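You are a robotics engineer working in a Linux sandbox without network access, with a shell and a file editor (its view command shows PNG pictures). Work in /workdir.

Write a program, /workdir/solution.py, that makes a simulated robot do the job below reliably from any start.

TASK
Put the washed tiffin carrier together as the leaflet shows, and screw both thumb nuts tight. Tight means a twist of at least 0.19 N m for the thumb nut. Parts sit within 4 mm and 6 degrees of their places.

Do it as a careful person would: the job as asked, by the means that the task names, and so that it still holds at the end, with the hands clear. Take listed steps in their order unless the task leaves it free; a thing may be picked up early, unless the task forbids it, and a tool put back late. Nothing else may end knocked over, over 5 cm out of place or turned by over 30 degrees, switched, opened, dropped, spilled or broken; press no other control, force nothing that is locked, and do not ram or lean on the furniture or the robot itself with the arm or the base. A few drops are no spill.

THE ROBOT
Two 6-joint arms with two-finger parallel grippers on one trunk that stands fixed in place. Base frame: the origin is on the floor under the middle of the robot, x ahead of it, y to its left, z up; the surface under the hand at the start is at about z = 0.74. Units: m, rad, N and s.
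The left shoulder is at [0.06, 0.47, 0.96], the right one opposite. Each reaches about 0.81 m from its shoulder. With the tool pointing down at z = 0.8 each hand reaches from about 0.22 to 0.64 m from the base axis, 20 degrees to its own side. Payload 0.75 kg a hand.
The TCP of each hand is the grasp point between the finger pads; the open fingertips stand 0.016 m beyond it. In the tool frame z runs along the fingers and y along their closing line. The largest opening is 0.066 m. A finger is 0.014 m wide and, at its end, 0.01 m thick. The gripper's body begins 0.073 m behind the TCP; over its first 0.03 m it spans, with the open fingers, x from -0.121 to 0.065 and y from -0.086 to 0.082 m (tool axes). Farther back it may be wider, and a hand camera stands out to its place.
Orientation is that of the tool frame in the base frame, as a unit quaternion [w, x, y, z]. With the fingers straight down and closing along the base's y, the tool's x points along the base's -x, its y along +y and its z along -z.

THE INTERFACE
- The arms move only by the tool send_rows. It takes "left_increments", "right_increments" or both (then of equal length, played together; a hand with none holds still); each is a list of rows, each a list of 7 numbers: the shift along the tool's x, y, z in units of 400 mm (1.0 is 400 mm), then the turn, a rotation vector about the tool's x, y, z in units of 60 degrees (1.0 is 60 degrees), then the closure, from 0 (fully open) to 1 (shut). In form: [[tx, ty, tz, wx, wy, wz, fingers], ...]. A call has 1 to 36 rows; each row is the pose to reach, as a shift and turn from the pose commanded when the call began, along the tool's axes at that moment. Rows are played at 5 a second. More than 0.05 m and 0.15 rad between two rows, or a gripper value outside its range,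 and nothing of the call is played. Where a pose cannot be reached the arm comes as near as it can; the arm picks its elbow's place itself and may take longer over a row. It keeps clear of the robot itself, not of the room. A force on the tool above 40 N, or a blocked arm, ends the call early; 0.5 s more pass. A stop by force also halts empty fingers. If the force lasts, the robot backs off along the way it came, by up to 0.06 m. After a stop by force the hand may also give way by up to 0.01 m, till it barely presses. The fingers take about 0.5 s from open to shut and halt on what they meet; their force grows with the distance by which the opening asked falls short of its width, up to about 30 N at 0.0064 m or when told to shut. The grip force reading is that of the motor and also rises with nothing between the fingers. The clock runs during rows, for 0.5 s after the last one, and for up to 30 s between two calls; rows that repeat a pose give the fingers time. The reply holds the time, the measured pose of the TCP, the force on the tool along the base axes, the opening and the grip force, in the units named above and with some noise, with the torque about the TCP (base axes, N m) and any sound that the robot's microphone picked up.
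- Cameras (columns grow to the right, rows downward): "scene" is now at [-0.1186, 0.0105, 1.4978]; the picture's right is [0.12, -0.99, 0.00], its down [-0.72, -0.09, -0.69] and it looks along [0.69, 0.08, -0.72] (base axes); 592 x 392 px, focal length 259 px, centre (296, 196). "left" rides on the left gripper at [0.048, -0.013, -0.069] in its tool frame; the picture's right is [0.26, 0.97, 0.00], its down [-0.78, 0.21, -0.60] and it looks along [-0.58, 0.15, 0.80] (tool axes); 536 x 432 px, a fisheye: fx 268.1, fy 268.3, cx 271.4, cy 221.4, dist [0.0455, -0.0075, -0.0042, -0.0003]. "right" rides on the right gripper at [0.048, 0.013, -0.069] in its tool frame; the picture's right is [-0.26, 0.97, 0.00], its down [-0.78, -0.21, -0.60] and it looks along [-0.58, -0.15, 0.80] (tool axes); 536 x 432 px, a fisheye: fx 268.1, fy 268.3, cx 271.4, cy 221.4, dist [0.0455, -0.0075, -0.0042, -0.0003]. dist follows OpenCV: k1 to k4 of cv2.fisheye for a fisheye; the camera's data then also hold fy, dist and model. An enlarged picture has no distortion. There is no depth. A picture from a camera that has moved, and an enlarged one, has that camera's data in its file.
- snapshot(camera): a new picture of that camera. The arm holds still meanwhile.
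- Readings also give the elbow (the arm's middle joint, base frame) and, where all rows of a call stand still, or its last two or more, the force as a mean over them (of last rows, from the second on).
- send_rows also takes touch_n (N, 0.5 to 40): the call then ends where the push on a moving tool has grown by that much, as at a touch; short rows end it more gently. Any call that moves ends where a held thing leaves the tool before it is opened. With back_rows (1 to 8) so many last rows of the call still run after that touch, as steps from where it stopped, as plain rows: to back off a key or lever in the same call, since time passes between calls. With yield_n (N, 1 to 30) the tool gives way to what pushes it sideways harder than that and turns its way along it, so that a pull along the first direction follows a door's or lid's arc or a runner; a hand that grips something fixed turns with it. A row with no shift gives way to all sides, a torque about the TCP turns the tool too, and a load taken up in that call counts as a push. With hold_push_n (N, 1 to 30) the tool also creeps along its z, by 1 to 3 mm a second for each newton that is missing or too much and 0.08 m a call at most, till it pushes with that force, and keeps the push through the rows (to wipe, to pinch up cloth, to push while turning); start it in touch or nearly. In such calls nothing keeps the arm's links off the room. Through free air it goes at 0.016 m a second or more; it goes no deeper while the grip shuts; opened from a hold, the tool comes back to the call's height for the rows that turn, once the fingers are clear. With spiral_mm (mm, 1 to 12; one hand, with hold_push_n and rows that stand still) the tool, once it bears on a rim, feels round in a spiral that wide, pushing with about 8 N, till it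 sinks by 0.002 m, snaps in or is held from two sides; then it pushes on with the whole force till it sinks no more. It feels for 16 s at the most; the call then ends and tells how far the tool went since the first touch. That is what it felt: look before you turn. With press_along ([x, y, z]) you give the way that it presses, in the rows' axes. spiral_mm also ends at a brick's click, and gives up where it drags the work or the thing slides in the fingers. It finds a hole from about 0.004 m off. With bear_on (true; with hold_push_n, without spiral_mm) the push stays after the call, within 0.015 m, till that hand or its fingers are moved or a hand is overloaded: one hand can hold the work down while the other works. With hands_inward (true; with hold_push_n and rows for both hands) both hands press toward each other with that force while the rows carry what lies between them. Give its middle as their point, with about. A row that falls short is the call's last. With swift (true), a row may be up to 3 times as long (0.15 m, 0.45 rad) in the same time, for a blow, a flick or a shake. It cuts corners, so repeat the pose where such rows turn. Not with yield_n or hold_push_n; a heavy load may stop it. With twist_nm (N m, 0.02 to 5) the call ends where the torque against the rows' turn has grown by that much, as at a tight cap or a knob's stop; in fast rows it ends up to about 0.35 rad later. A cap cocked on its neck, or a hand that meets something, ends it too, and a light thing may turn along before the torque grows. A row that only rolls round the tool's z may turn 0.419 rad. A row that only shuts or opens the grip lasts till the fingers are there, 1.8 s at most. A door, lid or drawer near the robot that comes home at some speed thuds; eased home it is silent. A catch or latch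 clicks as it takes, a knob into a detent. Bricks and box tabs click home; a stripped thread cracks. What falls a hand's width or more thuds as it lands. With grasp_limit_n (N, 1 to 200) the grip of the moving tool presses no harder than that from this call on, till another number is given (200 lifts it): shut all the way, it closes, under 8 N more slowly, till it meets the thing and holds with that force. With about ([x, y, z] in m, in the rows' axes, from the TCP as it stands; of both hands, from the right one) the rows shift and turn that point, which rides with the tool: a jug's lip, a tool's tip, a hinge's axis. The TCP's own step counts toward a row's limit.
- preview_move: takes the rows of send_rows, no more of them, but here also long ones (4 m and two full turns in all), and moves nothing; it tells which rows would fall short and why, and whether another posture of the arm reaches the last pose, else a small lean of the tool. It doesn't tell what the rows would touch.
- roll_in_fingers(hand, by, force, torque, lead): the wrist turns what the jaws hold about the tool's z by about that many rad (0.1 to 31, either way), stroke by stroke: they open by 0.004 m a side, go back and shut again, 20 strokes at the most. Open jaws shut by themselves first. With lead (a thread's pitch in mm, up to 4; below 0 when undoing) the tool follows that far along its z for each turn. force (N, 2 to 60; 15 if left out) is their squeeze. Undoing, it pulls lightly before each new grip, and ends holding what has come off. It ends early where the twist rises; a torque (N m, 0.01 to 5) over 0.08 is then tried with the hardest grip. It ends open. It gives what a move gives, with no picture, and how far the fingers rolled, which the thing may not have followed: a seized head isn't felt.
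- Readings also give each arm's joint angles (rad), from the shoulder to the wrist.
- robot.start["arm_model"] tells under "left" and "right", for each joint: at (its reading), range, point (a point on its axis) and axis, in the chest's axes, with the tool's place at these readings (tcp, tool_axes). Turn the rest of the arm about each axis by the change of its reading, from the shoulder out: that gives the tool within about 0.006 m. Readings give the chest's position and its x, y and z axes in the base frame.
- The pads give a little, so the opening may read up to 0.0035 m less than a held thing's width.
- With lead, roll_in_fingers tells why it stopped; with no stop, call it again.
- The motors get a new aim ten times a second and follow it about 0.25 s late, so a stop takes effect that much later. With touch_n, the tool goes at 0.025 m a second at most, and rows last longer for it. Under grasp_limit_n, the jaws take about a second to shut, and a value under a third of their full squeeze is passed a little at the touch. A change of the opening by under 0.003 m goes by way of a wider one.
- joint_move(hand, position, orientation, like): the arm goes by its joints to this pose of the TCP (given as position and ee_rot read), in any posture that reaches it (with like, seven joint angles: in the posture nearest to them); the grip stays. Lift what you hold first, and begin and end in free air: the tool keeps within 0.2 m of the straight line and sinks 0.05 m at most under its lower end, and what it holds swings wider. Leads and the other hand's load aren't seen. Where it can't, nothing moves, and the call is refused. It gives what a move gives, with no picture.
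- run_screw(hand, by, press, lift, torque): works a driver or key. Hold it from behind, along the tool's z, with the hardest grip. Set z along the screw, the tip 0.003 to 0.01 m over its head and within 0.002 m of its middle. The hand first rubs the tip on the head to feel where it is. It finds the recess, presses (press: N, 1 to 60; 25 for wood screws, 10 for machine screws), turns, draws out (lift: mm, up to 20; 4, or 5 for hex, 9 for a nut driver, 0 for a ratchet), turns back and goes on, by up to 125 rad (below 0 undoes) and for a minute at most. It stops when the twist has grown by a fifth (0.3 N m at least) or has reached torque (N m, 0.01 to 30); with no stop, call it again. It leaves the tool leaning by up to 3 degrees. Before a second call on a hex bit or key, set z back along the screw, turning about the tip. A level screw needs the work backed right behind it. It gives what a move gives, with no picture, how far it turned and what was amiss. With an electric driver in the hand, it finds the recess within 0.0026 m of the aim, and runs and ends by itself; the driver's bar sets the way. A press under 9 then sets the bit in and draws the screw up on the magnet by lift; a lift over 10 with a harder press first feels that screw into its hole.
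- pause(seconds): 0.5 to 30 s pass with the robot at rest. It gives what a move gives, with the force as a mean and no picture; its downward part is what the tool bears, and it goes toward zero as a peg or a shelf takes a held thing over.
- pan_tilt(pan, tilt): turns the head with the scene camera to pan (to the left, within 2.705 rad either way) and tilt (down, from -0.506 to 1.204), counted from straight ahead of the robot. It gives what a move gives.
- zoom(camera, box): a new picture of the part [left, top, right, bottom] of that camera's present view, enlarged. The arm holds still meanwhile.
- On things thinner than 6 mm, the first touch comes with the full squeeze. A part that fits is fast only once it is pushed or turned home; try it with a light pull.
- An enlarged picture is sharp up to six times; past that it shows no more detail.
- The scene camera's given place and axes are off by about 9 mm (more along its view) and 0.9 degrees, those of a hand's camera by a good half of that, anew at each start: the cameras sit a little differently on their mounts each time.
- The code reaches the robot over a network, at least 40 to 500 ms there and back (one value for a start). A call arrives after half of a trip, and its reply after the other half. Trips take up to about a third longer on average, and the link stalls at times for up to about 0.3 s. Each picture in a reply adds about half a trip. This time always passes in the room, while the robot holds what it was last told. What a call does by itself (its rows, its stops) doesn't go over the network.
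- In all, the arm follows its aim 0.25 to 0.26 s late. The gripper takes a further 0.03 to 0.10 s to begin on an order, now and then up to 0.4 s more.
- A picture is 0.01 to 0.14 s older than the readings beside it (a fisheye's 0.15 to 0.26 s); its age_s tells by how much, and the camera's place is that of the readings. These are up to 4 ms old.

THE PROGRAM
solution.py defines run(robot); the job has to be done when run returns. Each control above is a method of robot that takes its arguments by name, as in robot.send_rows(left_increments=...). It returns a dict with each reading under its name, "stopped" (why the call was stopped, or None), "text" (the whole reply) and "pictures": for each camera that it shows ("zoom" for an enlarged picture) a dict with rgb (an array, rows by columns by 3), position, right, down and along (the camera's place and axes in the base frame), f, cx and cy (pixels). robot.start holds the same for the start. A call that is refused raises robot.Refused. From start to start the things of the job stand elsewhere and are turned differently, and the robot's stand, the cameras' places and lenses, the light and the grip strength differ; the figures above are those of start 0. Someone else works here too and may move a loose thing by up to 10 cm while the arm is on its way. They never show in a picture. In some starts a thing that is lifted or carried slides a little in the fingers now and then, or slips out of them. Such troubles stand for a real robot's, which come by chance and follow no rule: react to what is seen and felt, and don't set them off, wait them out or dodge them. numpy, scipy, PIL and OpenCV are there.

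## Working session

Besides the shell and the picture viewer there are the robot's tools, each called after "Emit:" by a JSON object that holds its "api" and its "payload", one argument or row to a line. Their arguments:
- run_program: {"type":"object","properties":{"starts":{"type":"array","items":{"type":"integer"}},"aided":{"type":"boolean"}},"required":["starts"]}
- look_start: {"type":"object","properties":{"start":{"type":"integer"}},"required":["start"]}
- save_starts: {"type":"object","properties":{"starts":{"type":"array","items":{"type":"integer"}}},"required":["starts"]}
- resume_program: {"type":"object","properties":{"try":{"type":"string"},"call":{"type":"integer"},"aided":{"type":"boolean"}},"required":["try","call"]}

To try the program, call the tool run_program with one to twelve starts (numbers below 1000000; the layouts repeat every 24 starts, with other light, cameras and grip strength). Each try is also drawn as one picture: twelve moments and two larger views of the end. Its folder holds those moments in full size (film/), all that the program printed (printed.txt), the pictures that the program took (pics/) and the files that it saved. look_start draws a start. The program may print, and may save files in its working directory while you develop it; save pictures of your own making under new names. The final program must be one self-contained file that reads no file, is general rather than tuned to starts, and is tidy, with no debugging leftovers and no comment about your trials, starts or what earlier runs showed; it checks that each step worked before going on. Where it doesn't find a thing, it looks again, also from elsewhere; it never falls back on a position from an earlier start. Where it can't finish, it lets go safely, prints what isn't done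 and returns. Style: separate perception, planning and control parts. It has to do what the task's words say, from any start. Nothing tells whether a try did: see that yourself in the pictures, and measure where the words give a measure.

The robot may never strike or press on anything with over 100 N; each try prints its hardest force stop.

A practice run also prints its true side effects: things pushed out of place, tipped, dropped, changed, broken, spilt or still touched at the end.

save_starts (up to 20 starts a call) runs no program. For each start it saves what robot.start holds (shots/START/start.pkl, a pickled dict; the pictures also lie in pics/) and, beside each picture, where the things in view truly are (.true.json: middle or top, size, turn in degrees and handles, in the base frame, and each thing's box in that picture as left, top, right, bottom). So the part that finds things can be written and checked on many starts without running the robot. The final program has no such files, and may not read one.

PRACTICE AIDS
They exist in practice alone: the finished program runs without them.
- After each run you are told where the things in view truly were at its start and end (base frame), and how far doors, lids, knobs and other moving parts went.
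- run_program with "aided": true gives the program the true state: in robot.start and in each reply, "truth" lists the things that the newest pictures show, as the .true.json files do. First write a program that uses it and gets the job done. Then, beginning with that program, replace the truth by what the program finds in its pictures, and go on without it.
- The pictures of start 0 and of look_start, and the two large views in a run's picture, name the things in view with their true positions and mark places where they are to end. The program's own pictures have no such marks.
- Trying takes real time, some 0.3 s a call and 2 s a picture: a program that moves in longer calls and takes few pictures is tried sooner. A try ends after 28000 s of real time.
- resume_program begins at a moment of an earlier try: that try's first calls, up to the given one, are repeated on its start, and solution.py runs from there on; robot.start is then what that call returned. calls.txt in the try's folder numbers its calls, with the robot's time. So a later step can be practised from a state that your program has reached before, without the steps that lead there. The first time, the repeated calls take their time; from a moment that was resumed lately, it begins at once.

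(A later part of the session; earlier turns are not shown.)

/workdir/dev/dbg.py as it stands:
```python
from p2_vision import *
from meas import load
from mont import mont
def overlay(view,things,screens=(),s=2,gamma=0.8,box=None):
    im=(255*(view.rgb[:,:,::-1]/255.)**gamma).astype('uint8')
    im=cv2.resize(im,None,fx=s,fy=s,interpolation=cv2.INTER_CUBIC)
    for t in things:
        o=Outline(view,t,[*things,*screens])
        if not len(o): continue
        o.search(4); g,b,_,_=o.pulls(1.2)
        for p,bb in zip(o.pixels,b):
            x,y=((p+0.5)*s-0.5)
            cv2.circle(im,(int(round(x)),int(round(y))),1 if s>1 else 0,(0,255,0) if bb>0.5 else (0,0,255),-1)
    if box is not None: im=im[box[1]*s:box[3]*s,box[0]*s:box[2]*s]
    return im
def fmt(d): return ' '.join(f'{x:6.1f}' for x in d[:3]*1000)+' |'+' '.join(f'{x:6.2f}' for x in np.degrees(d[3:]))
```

Emit:
{"api": "resume_program", "payload": {
  "try": "018_start0",
  "call": 254,
  "aided": true
}}

```text
start 0: the program ran to its end; ended at 893 s after 42 calls; force stops 0; side effects: tiffin nut1 is still touched; picture: runs/020_start0/film.png
truly, at the start (base frame, m): carrier frame middle [0.379, 0.065, 0.841], turned -90.0 degrees; food tin middle [0.56, -0.151, 0.777], turned 89.0 degrees; food tin middle [0.264, 0.29, 0.777], turned -68.0 degrees; food tin middle [0.539, 0.342, 0.777], turned 63.0 degrees; tin lid middle [0.274, -0.193, 0.766], turned 95.0 degrees; carrying handle middle [0.524, 0.065, 0.786], turned -87.0 degrees; thumb nut middle [0.248, -0.093, 0.758], turned 86.0 degrees; thumb nut middle [0.22, 0.145, 0.758], turned -110.0 degrees; brown draining board middle [0.399, 0.065, 0.745], turned -90.0 degrees; tiffin carrier leaflet middle [0.767,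 0.111, 0.873], turned -87.0 degrees
truly, at the end (base frame, m): carrier frame middle [0.369, 0.031, 0.842], turned -100.0 degrees; food tin middle [0.369, 0.032, 0.785], turned 80.0 degrees; food tin middle [0.369, 0.03, 0.835], turned 80.0 degrees; food tin middle [0.369, 0.03, 0.885], turned 80.0 degrees; tin lid middle [0.37, 0.028, 0.922], turned -12.0 degrees; carrying handle middle [0.366, 0.035, 0.959], turned -103.0 degrees; thumb nut middle [0.248, -0.093, 0.758], turned 86.0 degrees; thumb nut middle [0.382, 0.102, 0.93], turned -26.0 degrees; brown draining board middle [0.399, 0.065, 0.745], turned -90.0 degrees; tiffin carrier leaflet middle [0.767, 0.111, 0.873], turned -87.0 degrees
time_s: 892.1
left_position: [0.3848, 0.1246, 0.9361]
left_ee_rot: [0.005, -0.616, 0.787, 0.044]
left_force: [0.2, 0.9, -0.2]
left_mean force: [2.81, 2.83, 3.59]
left_wrist_torque: [-0.08, -0.05, -0.05]
left_gripper_width: 0.0
left_finger_force: 23.6
left_joint angles: [0.824, 0.504, 0.0, 1.262, -0.016, 1.461, 2.154]
left_elbow: [0.1932, 0.3248, 1.1931]
right_position: [0.3516, -0.1405, 1.0177]
right_ee_rot: [0.401, -0.564, 0.651, 0.311]
right_force: [0.2, 0.1, 0.5]
right_mean force: [-0.27, -0.05, 0.28]
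right_wrist_torque: [0.0, -0.01, -0.01]
right_gripper_width: 0.0406
right_finger_force: 0.0
right_joint angles: [0.552, -0.059, 0.0, 2.147, 1.37, 0.712, -1.847]
right_elbow: [0.0935, -0.4499, 1.2629]
left joints allow a turn about the tool's z of: [5.236, -0.873]
chest position: [-0.0001, 0.0002, 0.9599]
chest axes: [[1.0, 0.0, 0.0], [0.0, 1.0, -0.0001], [0.0, 0.0001, 1.0]]
head pan, tilt: [0.0, 0.848]
stopped in row 11 (left hand): the held thing left the tool; the commanded pose is now the measured one
```

```bash
cd /workdir/runs/020_start0; cat log.txt | sed 's/  */ /g; s/^ *[0-9.]* #[0-9]* truth//' | tr '\n' '|' | sed 's/| \([0-9]\)/\n\1/g; s/thumb nut//g; s/carrier frame//g'
```

```text
 735.3 #255 start tcp [ 75.1 0.7 196.1] yaw 6.6 [-1.0, 2.2, -2.6] [-0.04, -0.04, 0.0] 0.0244 []|  [0.372, 0.106, 0.934] -41.0 1 [0.925, 0.942]
738.0 #257 down tcp [ 75.1 0.5 195.8] yaw 6.5 [2.1, -3.7, 2.8] [-0.01, -0.02, 0.0] 0.0244 []|  [0.372, 0.106, 0.933] -41.0 0 [0.925, 0.942]
739.8 #259 first tcp [ 75.2 -0.2 195.8] yaw -22.9 [-0.1, 0.8, -3.4] [-0.17, -0.46, 0.11] 0.0246 []|  [0.372, 0.106, 0.933] -71.0 0 [0.925, 0.942]
837.8 #270 run down tcp [ 76.5 -0.7 191.8] yaw -22.9 [-0.6, 0.9, 0.1] [-0.01, -0.34, 0.07] 0.0246 []|  [0.373, 0.108, 0.928] -70.0 0 [0.92, 0.937]|  [0.367, 0.034, 0.841] -95.0 0 [0.75, 0.931]
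837.8 #270 checkpoint 270
841.9 #272 stroke 31 tcp [ 76.7 -0.8 191.7] yaw -23.1 [0.7, -1.1, -0.2] [-0.02, -0.44, 0.08] 0.0246 []|  [0.373, 0.108, 0.928] -130.0 0 [0.92, 0.937]|  [0.367, 0.034, 0.841] -95.0 0 [0.75, 0.932]
846.3 #274 stroke 32 tcp [ 76.2 -0.8 191.5] yaw -22.9 [-0.6, 0.7, -0.2] [-0.1, -0.6, 0.04] 0.0246 []|  [0.373, 0.107, 0.928] 170.0 0 [0.92, 0.937]|  [0.367, 0.034, 0.841] -94.0 0 [0.75, 0.932]
850.4 #276 stroke 33 tcp [ 76.6 -1.1 191.3] yaw -23.1 [-0.5, 0.0, 0.0] [-0.02, -0.46, 0.12] 0.0246 []|  [0.373, 0.107, 0.928] 109.0 0 [0.919, 0.937]|  [0.367, 0.034, 0.841] -95.0 0 [0.75, 0.932]
854.6 #278 stroke 34 tcp [ 76.7 -0.9 190.9] yaw -22.8 [-1.0, 1.2, 0.1] [-0.12, -0.36, 0.09] 0.0243 []|  [0.373, 0.107, 0.928] 50.0 0 [0.919, 0.937]|  [0.367, 0.033, 0.841] -94.0 0 [0.75, 0.932]
858.9 #280 stroke 35 tcp [ 76.9 -1.3 190.4] yaw -22.9 [1.5, 0.1, 0.8] [-0.05, -0.46, 0.1] 0.0243 []|  [0.373, 0.107, 0.928] -10.0 0 [0.919, 0.936]|  [0.367, 0.033, 0.841] -94.0 0 [0.75, 0.932]
863.1 #282 stroke 36 tcp [ 77.2 -0.7 189.8] yaw -23.0 [1.3, -2.1, 1.1] [0.03, -0.32, 0.1] 0.0243 []|  [0.372, 0.107, 0.928] -70.0 0 [0.919, 0.936]|  [0.367, 0.033, 0.841] -94.0 0 [0.75, 0.932]
867.2 #284 stroke 37 tcp [ 76.8 -0.7 189.6] yaw -23.0 [0.5, 0.5, 0.7] [-0.08, -0.48, 0.07] 0.0243 []|  [0.372, 0.107, 0.928] -130.0 0 [0.919, 0.936]|  [0.367, 0.033, 0.841] -94.0 0 [0.75, 0.932]
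871.4 #286 stroke 38 tcp [ 77.3 -1.1 189.4] yaw -22.9 [-0.9, 2.0, -0.5] [-0.18, -0.48, 0.09] 0.0243 []|  [0.372, 0.107, 0.927] 170.0 0 [0.919, 0.936]|  [0.367, 0.033, 0.841] -94.0 0 [0.75, 0.932]
875.5 #288 stroke 39 tcp [ 77.1 -1.3 189.2] yaw -22.9 [0.6, -0.3, 0.8] [-0.07, -0.48, 0.09] 0.0243 []|  [0.372, 0.106, 0.928] 110.0 1 [0.919, 0.936]|  [0.367, 0.032, 0.841] -94.0 1 [0.75, 0.933]
879.7 #290 stroke 40 tcp [ 77. -1.6 188.7] yaw -22.6 [0.4, -0.3, 0.1] [-0.11, -0.45, 0.11] 0.0242 []|  [0.373, 0.105, 0.928] 49.0 1 [0.919, 0.936]|  [0.367, 0.032, 0.841] -94.0 1 [0.749, 0.933]
883.6 #292 stroke 41 tcp [ 77.4 -0.2 188.3] yaw -22.9 [-2.0, 1.8, 1.3] [-0.11, -0.5, 0.09] 0.0243 []|  [0.371, 0.104, 0.928] -11.0 1 [0.919, 0.936]|  [0.367, 0.031, 0.841] -92.0 1 [0.749, 0.933]
888.1 #294 stroke 42 tcp [ 81.8 -4.9 188.3] yaw -22.2 [2.9, -0.4, -0.7] [0.11, -0.15, 0.24] 0.0234 []|  [0.374, 0.105, 0.927] -41.0 0 [0.919, 0.936]|  [0.366, 0.033, 0.841] -97.0 0 [0.75, 0.933]
892.1 #296 stopped tcp [ 88.8 -9.2 188.7] yaw -13.4 [0.2, 0.9, -0.2] [-0.08, -0.05, -0.05] 0.0 []|  [0.382, 0.102, 0.93] -26.0 2 [0.921, 0.939]|  [0.369, 0.031, 0.842] -100.0 2 [0.749, 0.935]|
```

```bash
cd /workdir; ls; ls dev; wc -l dev/p*.py; cat solution.py
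```

```text
dev
pics
runs
shots
solution.py
start0
tmp
__pycache__
base.py
calib.py
dbg.py
devtools.py
fake.py
kin.py
meas.py
mont.py
p1_geometry.py
p2_vision.py
p3_parts.py
p4_linkage.py
p5_arm.py
p6_scene.py
p7_eyes.py
p8_planner.py
p9_job.py
shapes_param.py
t_plan.py
t_survey.py
tr.py
   97 dev/p1_geometry.py
  425 dev/p2_vision.py
  184 dev/p3_parts.py
   79 dev/p4_linkage.py
  204 dev/p5_arm.py
  188 dev/p6_scene.py
  138 dev/p7_eyes.py
  284 dev/p8_planner.py
  138 dev/p9_job.py
 1737 total
import sys,os; os.environ['OMP_NUM_THREADS']=os.environ['OPENBLAS_NUM_THREADS']='1'; sys.path.insert(0,'/workdir/dev')
from p9_job import *
def run(robot):
    job=DEV.resume(Job,robot,'018_start0',254,'016_start0'); S=job.scene; E=job.eyes; arm=job.arms[0]; nut=arm.held; L=job.link; fr=S.frame
    side=np.sign(apply(inverse(fr.pose),nut.pose[:3,3])[0]); inward=-side*fr.pose[:3,0]
    def rep(tag):
        r=L.readings; E.close_up(nut); DEV.log(tag,'tcp',(apply(inverse(fr.pose),arm.pose[:3,3])*1000).round(1),'yaw %.1f'%(np.angle((arm.pose[0,0]+1j*arm.pose[1,0])/(inward[0]+1j*inward[1]))/DEG),r['left_force'],r['left_wrist_torque'],arm.opening,[l for l in text.split('\n') if 'sound' in l or 'stop' in l])
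        DEV.truth('nut',0.85)
    text=''; rep('start')
    for k in range(1):
        arm.move(shifted(arm.pose,-EZ*0.003),speed=0.02); rep('down')
    c0=arm.command; roll=lambda a,z=0: c0@pose(EZ*z,rot(EZ*a*DEG)); op=1-0.034/WIDEST
    def rows(lst,**o):
        arm.play(np.array([roll(a,z) for a,z,c in lst]),[c for a,z,c in lst],**o)
    rows([(15,0,1),(30,0,1),(30,0,1)]); rep('first')
    arm.hold(None)
    stroke=lambda z:[(30,z,op),(10,z,op),(-10,z,op),(-30,z,op),(-30,z,op),(-30,z,1),(-10,z,1),(10,z,1),(30,z,1),(30,z,1),(30,z,1)]
    n=0
    for k in range(10):
        rows(stroke(n/6000)+stroke((n+1)/6000)+stroke((n+2)/6000)); n+=3
    rep('run down'); DEV.truth('frame'); DEV.checkpoint(job)
    for k in range(20):
        try: rows(stroke(n/6000),twist_nm=0.25)
        except Trouble as e:
            print(L.readings['text']); rep('stopped'); DEV.truth('frame'); break
        n+=1; rep('stroke %d'%n); DEV.truth('frame')
```

```bash
cd /workdir/dev; cat p1_geometry.py p5_arm.py
```

```text
import cv2
import numpy as np
from scipy.linalg import block_diag
from scipy.spatial.transform import Rotation

# ======================================================================================
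# Rigid-body helpers. A pose is a 4 x 4 matrix, and most functions take stacks of them.
# Lengths are in m and angles in rad.
# ======================================================================================

MM = 0.001
DEG = np.pi / 180
EX, EY, EZ = np.eye(3)


def rot(vector):
    vector = np.array(vector, float)
    return Rotation.from_rotvec(vector.reshape(-1, 3)).as_matrix().reshape(vector.shape + (3,))


def rotvec(p):
    return Rotation.from_matrix(p[..., :3, :3].reshape(-1, 3, 3)).as_rotvec().reshape(p.shape[:-2] + (3,))


def pose(position=(0, 0, 0), rotation=np.eye(3)):
    result = np.zeros(np.broadcast_shapes(np.shape(position)[:-1], np.shape(rotation)[:-2]) + (4, 4))
    result[..., :3, :3], result[..., :3, 3], result[..., 3, 3] = rotation, position, 1
    return result


def upright(x, y, z, yaw=0.0):
    return pose((x, y, z), rot(EZ * yaw))


def inverse(p):
    back = np.swapaxes(p[..., :3, :3], -1, -2)
    return pose(-(back @ p[..., :3, 3:])[..., 0], back)


def apply(p, points):
    return np.asarray(points) @ p[:3, :3].T + p[:3, 3]


def shifted(p, shift):
    return pose(p[..., :3, 3] + shift, p[..., :3, :3])


def nudged(p, step):
    """The pose shifted by step[:3] and turned about its own origin by step[3:], in base axes."""
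    return pose(p[..., :3, 3] + step[..., :3], rot(step[..., 3:]) @ p[..., :3, :3])


def difference(a, b):
    """The step that nudges pose b into pose a."""
    return np.concatenate([a[..., :3, 3] - b[..., :3, 3], rotvec(a @ inverse(b))], -1)


def blend(a, b, share):
    return nudged(a, share * difference(b, a))


def axes_from(y, z):
    return np.stack([np.cross(y, z), y, z], -1)


def orthonormal(matrix):
    u, _, vt = np.linalg.svd(matrix)
    return u @ vt


def unit(v):
    return v / (np.linalg.norm(v, axis=-1, keepdims=True) + 1e-12)


def norm(v):
    return float(np.linalg.norm(v))


def yaw_of(p):
    return float(np.arctan2(p[1, 0], p[0, 0]))


def tilt_of(p):
    return float(np.arccos(np.clip(p[2, 2], -1, 1)))


def wrap(angle, period=2 * np.pi):
    return (angle + period / 2) % period - period / 2


def heading(angle):
    return np.array([np.cos(angle), np.sin(angle), 0.0])


def lever(arm):
    """Turns a nudge about one point into the same motion as a nudge about the point that lies at arm from it."""
    return np.block([[np.eye(3), np.cross(np.eye(3), arm).T], [np.zeros((3, 3)), np.eye(3)]])
from p3_parts import *  #DEV
from p4_linkage import *  #DEV

# ======================================================================================
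# Control 1: one arm. It learns from its camera where its tool truly is, and leads its
# soft joints by as much as weight and friction hold them back.
# ======================================================================================


class Trouble(Exception):
    """A step did not work out."""


class Link:
    """The robot's controls, with the newest readings."""

    def __init__(self, robot):
        self.robot, self.readings = robot, dict(robot.start)

    def call(self, control, **arguments):
        try:
            reply = getattr(self.robot, control)(**arguments)
        except self.robot.Refused as refusal:
            raise Trouble(f"{control} was refused: {refusal}")
        self.readings.update(reply)
        self.calls = getattr(self, 'calls', 0) + 1  #DEV
        return reply


class ReadingError:
    """The nudge from the tool's read pose to its true one, as a Gaussian process over the postures."""

    DEVIATIONS = np.r_[[1.2 * DEG] * 3, [2.5 * DEG] * 3,           # offsets of the joints
                       0.15 * DEG, 0.15 * DEG, 1.5 * DEG,          # their give under weight, per N m
                       0.01, 0.01, 0.004, 0.2 * DEG, 0.2 * DEG, DEG,   # offset of the scene camera's frame
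                       [MM] * 3, [0.3 * DEG] * 3]                  # error left in the hand camera's mount
    LOCAL = np.diag(np.r_[[1.2 * MM] * 3, [0.3 * DEG] * 3] ** 2)

    def __init__(self, linkage):
        self.linkage = linkage
        self.postures, self.rows, self.errors, self.noises = [], [], [], []
        self.load = 0.0
        self.weights = np.zeros(len(self.DEVIATIONS))

    def features(self, q):
        jacobian, tool = self.linkage.jacobian(q), self.linkage.tool(q)
        rigid = np.tile(np.eye(6), q.shape[:-1] + (1, 1))
        rigid[..., :3, 3:] = np.swapaxes(np.cross(np.eye(3), tool[..., None, :3, 3]), -1, -2)
        own = np.zeros_like(rigid)
        own[..., :3, :3] = own[..., 3:, 3:] = tool[..., :3, :3]
        give = (jacobian * self.linkage.weight(q, self.load)[..., None, :])[..., [1, 2, 4]]
        return np.concatenate([jacobian, give, rigid, own], -1) * self.DEVIATIONS

    def _local(self, postures):
        return np.kron(np.exp(-np.linalg.norm(postures[:, None] - self.postures, axis=-1) / 0.6), self.LOCAL)

    def learn(self, q, error, noise):
        self.postures.append(q), self.rows.extend(self.features(q)), self.errors.extend(error), self.noises.append(noise)
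        rows = np.array(self.rows)
        self._inverse = np.linalg.inv(rows @ rows.T + self._local(np.array(self.postures)) + block_diag(*self.noises))
        self._pulls = self._inverse @ self.errors
        self.weights = rows.T @ self._pulls

    def at(self, q):
        """The expected nudge for each of the postures."""
        nudge = self.features(q) @ self.weights
        if self.postures:
            apart = np.linalg.norm(q[..., None, :] - np.array(self.postures), axis=-1)
            nudge += np.exp(-apart / 0.6) @ self._pulls.reshape(-1, 6) @ self.LOCAL
        return nudge

    def covariance(self, q):
        rows = self.features(q)
        prior = rows @ rows.T + self.LOCAL
        if not self.postures:
            return prior
        between = rows @ np.array(self.rows).T + self._local(q[None])
        return prior - between @ self._inverse @ between.T


class Arm:
    SAG = np.array([0, 2.9, 3.0, 11, 10, 0]) * 1e-3                # rad per N m of weight
    FRICTION = np.array([5.2, 3.0, 3.0, 2.5, 2.2, 4.8]) * 1e-3     # rad
    LOAD_FRICTION = np.array([0, 1.4, 1.6, 2.5, 0, 0]) * 1e-3      # rad per N m of weight

    def __init__(self, link, name):
        self.link, self.name, self.side = link, name, 1 if name == "left" else -1
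        self.linkage = Linkage(link.readings["arm_model"][name], link.readings["chest position"])
        self.error = ReadingError(self.linkage)
        self.given_mount = self.mount = inverse(self.reading) @ View(link.readings["pictures"][name]).given
        self.closure = 0.0
        self.held, self.in_hand = None, None
        self.guess_command()

    @property
    def reading(self):
        w, x, y, z = self.link.readings[self.name + "_ee_rot"]
        return pose(self.link.readings[self.name + "_position"], Rotation.from_quat([x, y, z, w]).as_matrix())

    @property
    def opening(self):
        return max(0.0, self.link.readings[self.name + "_gripper_width"])

    @property
    def joints(self):
        return self.linkage.joints(self.reading)

    @property
    def pose(self):
        return self.pose_at(self.joints)

    def pose_at(self, q):
        """Where the tool truly is at these joint readings."""
        return nudged(self.linkage.tool(q), self.error.at(q))

    def joints_for(self, goal):
        """The joint readings at which the tool truly is at the goal."""
        q = self.linkage.joints(goal)
        for _ in range(2):
            q = self.linkage.joints(nudged(goal, -self.error.at(q)))
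        return q

    def hand(self, opening=None):
        return hand_shape(round((self.opening if opening is None else opening) / MM), self.side)

    def solids(self, q=None, opening=None):
        """The hand, the forearm and the upper arm in the present posture or in another one."""
        q = self.joints if q is None else q
        elbow, wrist, _, axes = self.linkage.chain(q)
        links = [pose(elbow, axes_from(axes[1], unit(end - elbow))) for end in (wrist, self.linkage.shoulder)]
        return [Node(self.pose_at(q), self.hand(opening))] + [Node(place, LINK) for place in links]

    def guess_command(self):
        """Takes up the commanded pose again after the robot has moved it by itself."""
        q = self.joints
        self.command = self.linkage.tool(q + self.SAG * self.linkage.weight(q, self.error.load))

    def fix_command(self):
        """Makes the commanded pose known exactly, by commanding the guessed one outright."""
        self.guess_command()
        x, y, z, w = Rotation.from_matrix(self.command[:3, :3]).as_quat().tolist()
        self.link.call("joint_move", hand=self.name, position=self.command[:3, 3].tolist(), orientation=[w, x, y, z])

    def play(self, commands, closures=None, **options):
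        """Sends the poses as rows, with the present closure unless one is given for each."""
        closures = np.full(len(commands), self.closure) if closures is None else np.array(closures, float)
        for chunk in np.array_split(np.arange(len(commands)), 1 + (len(commands) - 1) // 36):
            relative = inverse(self.command) @ commands[chunk]
            rows = np.c_[relative[:, :3, 3] / 0.4, rotvec(relative) / (60 * DEG), closures[chunk]]
            reply = self.link.call("send_rows", **{self.name + "_increments": rows.tolist()}, **options)
            self.command, self.closure = commands[chunk[-1]], closures[chunk[-1]]
            if self.held:
                self.held.pose = self.pose @ self.in_hand
            if reply["stopped"]:
                self.guess_command()
                raise Trouble(f"the {self.name} arm was stopped: {reply['stopped']}")

    def follow(self, path, speed=0.16, relax=True):
        """Runs from the present posture through the postures of the path, and eases in at its end."""
        path = np.r_[self.joints[None], path]
        path = resampled(path, np.abs(np.diff(path, axis=0)).max(1) / 0.02)
        tools = self.linkage.tool(path)
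        steps = difference(tools[1:], tools[:-1])
        lengths = np.maximum(np.linalg.norm(steps[:, :3], axis=1) / (0.2 * speed), np.linalg.norm(steps[:, 3:], axis=1) / 0.11)
        rows = resampled(path, lengths, ease=True)[1:]
        moves = np.diff(np.r_[path[:1], rows], axis=0)
        sliding = np.sign(moves) * (np.abs(rows - path[0]).max(0) > 0.0008)
        if relax:
            rows, sliding = np.r_[rows, rows[-1:], rows[-1:]], np.r_[sliding, sliding[-1:], np.zeros((1, 6))]
        weight = self.linkage.weight(rows, self.error.load)
        self.play(self.linkage.tool(rows + self.SAG * weight + sliding * (self.FRICTION + self.LOAD_FRICTION * np.abs(weight))))

    def straight(self, start, goal):
        """The postures along a straight line between two poses."""
        step = difference(goal, start)
        count = int(max(norm(step[:3]) / 0.01, norm(step[3:]) / 0.1)) + 1
        return self.joints_for(nudged(start, np.outer(np.arange(1, count + 1) / count, step)))

    def move(self, *goals, speed=0.06, relax=True):
        path = np.concatenate([self.straight(*leg) for leg in zip((self.pose,) + goals, goals)])
        if self.linkage.room(path).min() < 0:
            raise Trouble(f"the {self.name} arm cannot reach that far")
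        self.follow(path, speed, relax)

    def grip(self, opening, **options):
        self.closure = float(np.clip(1 - opening / WIDEST, 0, 1))
        self.play(np.array([self.command] * 2), **options)

    def hold(self, part):
        """Notes that the hand now carries the part, or nothing."""
        self.error.load = part.kind.mass if part else 0.0
        self.held, self.in_hand = part, part and inverse(self.pose) @ part.pose


def resampled(path, lengths, ease=False):
    """Points along a path whose legs have these lengths, at most one unit apart."""
    along = np.r_[0, np.cumsum(lengths + 1e-9)]
    if ease:
        count = int(along[-1]) + 4
        pace = np.minimum(1, np.minimum(0.45 * np.arange(1, count + 1), 0.3 * np.arange(count, 0, -1) - 0.15))
        marks = np.r_[0, np.cumsum(pace)] / pace.sum() * along[-1]
    else:
        marks = np.union1d(along, np.arange(along[-1]))
    return np.stack([np.interp(marks, along, values) for values in path.T], 1)
```

```bash
cd /workdir/dev; cat p9_job.py; cat devtools.py
```

```text
from p8_planner import *  #DEV

# ======================================================================================
# Control 2: the steps of the job. Each one checks its result and raises Trouble if it failed.
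# ======================================================================================


class Job:
    def __init__(self, robot):
        self.link, self.scene = Link(robot), Scene()
        DEV.LINK[0] = self.link  #DEV
        self.arms = [Arm(self.link, name) for name in ("left", "right")]
        self.eyes, self.planner = Eyes(self.link, self.scene, self.arms), Planner(self.scene, self.arms)

    def travel(self, arm, tool):
        arm.follow(self.planner.route(arm, arm.joints_for(tool)))

    def park(self, arm):
        if norm(arm.pose[:3, 3] - parking(arm)[:3, 3]) > 0.04:
            self.travel(arm, parking(arm))

    def prepare(self):
        eyes, scene = self.eyes, self.scene
        for arm in self.arms:
            arm.fix_command()
            eyes.find_mount(arm)
            raised = pose(np.r_[arm.reading[:2, 3], parking(arm)[2, 3]], DOWN)
            arm.follow(arm.joints_for(np.array([raised, parking(arm)])))
        eyes.face_table()
        overview = eyes.overview()
        eyes.find_furniture(overview)
        eyes.search(overview, scene.parts, scene.work_area(), lambda part: [eyes.close_up(part)])
        DEV.show(overview, [scene.board] + scene.solids(scene.trunk), [scene.trunk], 'survey')  #DEV
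        for tin in scene.tins:
            tin.colour = wall_colour(overview, tin, scene.solids(tin))
        scene.set_order(stacking_order(eyes.close_up(scene.leaflet), scene.leaflet, scene.tins))
        DEV.log('hues', [t.colour.round() for t in scene.tins])  #DEV
        for arm in self.arms:
            for x, y, turn in ((0.33, 0.3, -30), (0.36, 0.14, -80)):
                self.travel(arm, pose((x, arm.side * y, 1.01), rot(EZ * arm.side * turn * DEG) @ DOWN))
                eyes.observe([arm])
            self.park(arm)

    def take(self, part, transfer):
        arm, grasp = transfer.arm, transfer.grasp
        self.park(self.planner.other(arm))
        arm.grip(transfer.opening)
        self.travel(arm, backed_off(part.pose @ grasp))
        for _ in range(3):
            if self.eyes.observe([arm], [part])[0] < GOOD_FIT:
                raise Trouble(f"the {part.name} is not where it was")
            if norm(difference(backed_off(part.pose @ grasp), arm.pose)[:3]) < 0.008:
                break
            arm.move(backed_off(part.pose @ grasp))
        arm.move(backed_off(part.pose @ grasp, 0.035), part.pose @ grasp)
        DEV.log('at grasp', DEV.fmt(difference(arm.pose, part.pose @ grasp)))  #DEV
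        arm.grip(0)
        DEV.log('gripped', arm.opening, self.link.readings[arm.name + '_finger_force'], DEV.fmt(difference(arm.pose, part.pose @ grasp)))  #DEV
        arm.hold(part)
        goal = shifted(arm.pose, EZ * (LIFT if part.kind is not FRAME else 0.012))
        arm.move(goal)
        DEV.log('lifted', arm.opening, DEV.fmt(difference(arm.pose, goal)))  #DEV
        fit = self.eyes.observe([arm], [part], head=True)[0]
        DEV.log('in hand', DEV.fmt(difference(arm.in_hand, inverse(grasp)))); DEV.truth(part.name)  #DEV
        if fit < GOOD_FIT:
            raise Trouble(f"the {part.name} did not come with the hand")

    def release(self, arm, opening):
        arm.grip(opening)
        arm.hold(None)
        arm.move(backed_off(arm.pose))

    def put_down(self, part, transfer):
        arm = transfer.arm
        tool = lambda height: shifted(transfer.goal, EZ * height) @ inverse(arm.in_hand)
        if part.kind is FRAME:
            arm.move(tool(0.012))
        else:
            self.travel(arm, tool(LIFT))
        arm.move(tool(-0.002), speed=0.04)
        part.pose = transfer.goal
        self.release(arm, transfer.opening)

    def put_on(self, part, transfer):
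        arm, scene, frame = transfer.arm, self.scene, self.scene.frame
        seat = inverse(frame.pose) @ transfer.goal
        tool = lambda height: frame.pose @ shifted(seat, EZ * height) @ inverse(arm.in_hand)
        self.travel(arm, tool(entry_height(part)))
        watcher = self.planner.other(arm)
        self.travel(watcher, self.planner.watching_pose(watcher))
        self.eyes.observe([arm, watcher], [part, frame], head=True)
        tips = ROD_TOP - seat[2, 3] - (LUG_LOW if part.kind is TIN else 0) if part.kind is not LID else 0.012
        for _ in range(5):
            arm.move(tool(tips + 0.02), tool(tips + 0.005), speed=0.04)
            DEV.log('hover read', DEV.fmt(difference(arm.pose, tool(tips + 0.005))))  #DEV
            self.eyes.observe([arm, watcher], [part, frame], head=True)
            off = inverse(frame.pose @ seat) @ part.pose
            holes = np.outer((1, -1), EX * ROD_X * (part.kind is not NUT)) + EZ * (LUG_LOW if part.kind is TIN else 0)
            miss = np.linalg.norm((apply(off, holes) - holes)[:, :2], axis=1).max()
            DEV.log('hover seen', DEV.fmt(difference(off, pose(EZ * (tips + 0.005)))), 'miss %.1f' % (miss * 1000))  #DEV
            if miss < 1.2 * MM:
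                break
        if part.kind is NUT:
            return tool
        arm.move(tool(tips - 0.012), speed=0.03)
        DEV.log('entered read', DEV.fmt(difference(arm.pose, tool(tips - 0.012))))  #DEV
        self.eyes.observe([arm, watcher], [part, frame], head=True)
        DEV.log('entered seen', DEV.fmt(difference(inverse(frame.pose @ seat) @ part.pose, pose(EZ * (tips - 0.012)))))  #DEV
        arm.move(tool(-0.004), speed=0.05)
        DEV.log('down read', DEV.fmt(difference(arm.pose, tool(0))))  #DEV
        self.release(arm, min(transfer.opening, arm.opening + 0.018))
        fits = self.eyes.observe([arm, watcher], [part, frame], head=True)
        DEV.log('seated', DEV.fmt(difference(inverse(frame.pose @ seat) @ part.pose, pose())), fits); DEV.truth(part.name); DEV.truth('frame')  #DEV
        part.seated = True


def parking(arm):
    return pose((0.33, 0.62 * arm.side, 1.03), DOWN)


def run(robot):
    job = Job(DEV.Recorder(robot)); scene = job.scene
    job.prepare()
    station = next(job.planner.stations())
    if norm(difference(station, scene.frame.pose)) > 0:
        t = job.planner.transfer(scene.frame, station[None], False)
        job.take(scene.frame, t); job.put_down(scene.frame, t)
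        job.eyes.observe([t.arm], [scene.frame], head=True); DEV.truth('frame')
    for part in [*scene.tins, scene.lid, scene.handle]:
        DEV.log('=====', part.name); DEV.checkpoint(job)
        for _ in range(3):
            t = job.planner.transfer(part, seat_poses(scene, part), True)
            job.take(part, t)
            if t.seats:
                job.put_on(part, t); break
            job.put_down(part, t)
    for arm in job.arms: job.park(arm)
    DEV.checkpoint(job)
import os,cv2,numpy as np,time,pickle
from dbg import overlay,fmt
N=[0]; LINK=[None]; SHOW=[True]
def log(*a):
    L=LINK[0]; t=L.readings.get('time_s',0) if L else 0
    with open('log.txt','a') as f: print('%6.1f #%d'%(t,getattr(L,'calls',0)),*a,file=f)
def show(view,things,screens,tag):
    if not SHOW[0]: return
    N[0]+=1; os.makedirs('ov',exist_ok=True)
    cv2.imwrite(f'ov/{N[0]:03d}_{tag}.jpg',overlay(view,things,screens,s=2 if view.size[0]<700 else 1),[1,88]); log('   picture',N[0])
def truth(name,zmin=0):
    L=LINK[0]
    for t in L.readings.get('truth',[]) or []:
        if name in t['name'] and t['centre'][2]>zmin: log('   truth',t['name'],t['centre'],t.get('yaw'),t.get('tilt'),t.get('foot_top_z'))
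def state(job):
    S=job.scene
    return dict(parts=[{k:v for k,v in vars(p).items() if k not in('kind','shape')} for p in S.parts],order=[S.parts.index(t) for t in S.tins],board=S.board.pose,leaflet=S.leaflet.pose,whole=job.eyes.whole,
        arms=[{k:(S.parts.index(v) if k=='held' and v else v) for k,v in vars(a).items() if k!='link'} for a in job.arms],calls=job.link.calls,readings={k:v for k,v in job.link.readings.items() if k in('arm_model','chest position','pictures')})
def checkpoint(job):
    job.eyes.whole._maps={}
    pickle.dump(state(job),open(f'state{job.link.calls}.pkl','wb')); log('checkpoint',job.link.calls)
def restore(job,st):
    S=job.scene; S.board.pose=st['board']; S.leaflet.pose=st['leaflet']; job.eyes.whole=st['whole']; job.link.calls=st['calls']
    for p,d in zip(S.parts,st['parts']): vars(p).update(d)
    S.tins=[S.parts[i] for i in st['order']]
    for a,d in zip(job.arms,st['arms']):
        vars(a).update(d)
        if d['held'] is not None: a.held=S.parts[d['held']]
class Recorder:
    """Wraps the robot and writes every reply to tape.pkl."""
    def __init__(s,robot):
        s.robot=robot; s.Refused=robot.Refused; s.start=robot.start; s.f=open('tape.pkl','wb'); s.put('start',{},robot.start)
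    def put(s,name,args,r):
        r=dict(r); r['pictures']={k:dict(p,rgb=cv2.imencode('.png',np.asarray(p['rgb']))[1]) for k,p in (r.get('pictures') or {}).items()}
        pickle.dump((name,args,r),s.f); s.f.flush()
    def __getattr__(s,name):
        def call(**a):
            r=getattr(s.robot,name)(**a); s.put(name,a,r); return r
        return call
def tape(folder):
    out=[]
    with open(folder+'/tape.pkl','rb') as f:
        while True:
            try: out.append(pickle.load(f))
            except EOFError: return out
def unpack(r): return dict(r,pictures={k:dict(p,rgb=cv2.imdecode(p['rgb'],1)) for k,p in r['pictures'].items()})
class End(BaseException): pass
class Replay:
    class Refused(Exception): pass
    def __init__(s,folder,first=0,last=10**9):
        s.T=tape(folder); s.start=dict(unpack(s.T[0][2])); s.i=first; s.last=min(last,len(s.T)-1)
        for n,a,r in s.T[1:first+1]: s.start.update({k:v for k,v in r.items() if k!='pictures'})
    def __getattr__(s,name):
        def call(**a):
            s.i+=1
            if s.i>s.last: raise End('end of tape')
            n,_,r=s.T[s.i]
            if n!=name: raise End(f'tape has {n} at {s.i}, asked {name}')
            return unpack(r)
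        return call
def resume(Job,robot,folder,call,first=None):
    st=pickle.load(open(f'/workdir/runs/{folder}/state{call}.pkl','rb')); R=Recorder(robot)
    now=dict(robot.start); R.start=dict(now,**{k:v for k,v in Replay('/workdir/runs/'+(first or folder)).start.items()})
    job=Job(R); job.link.readings.update(now); restore(job,st); return job
```

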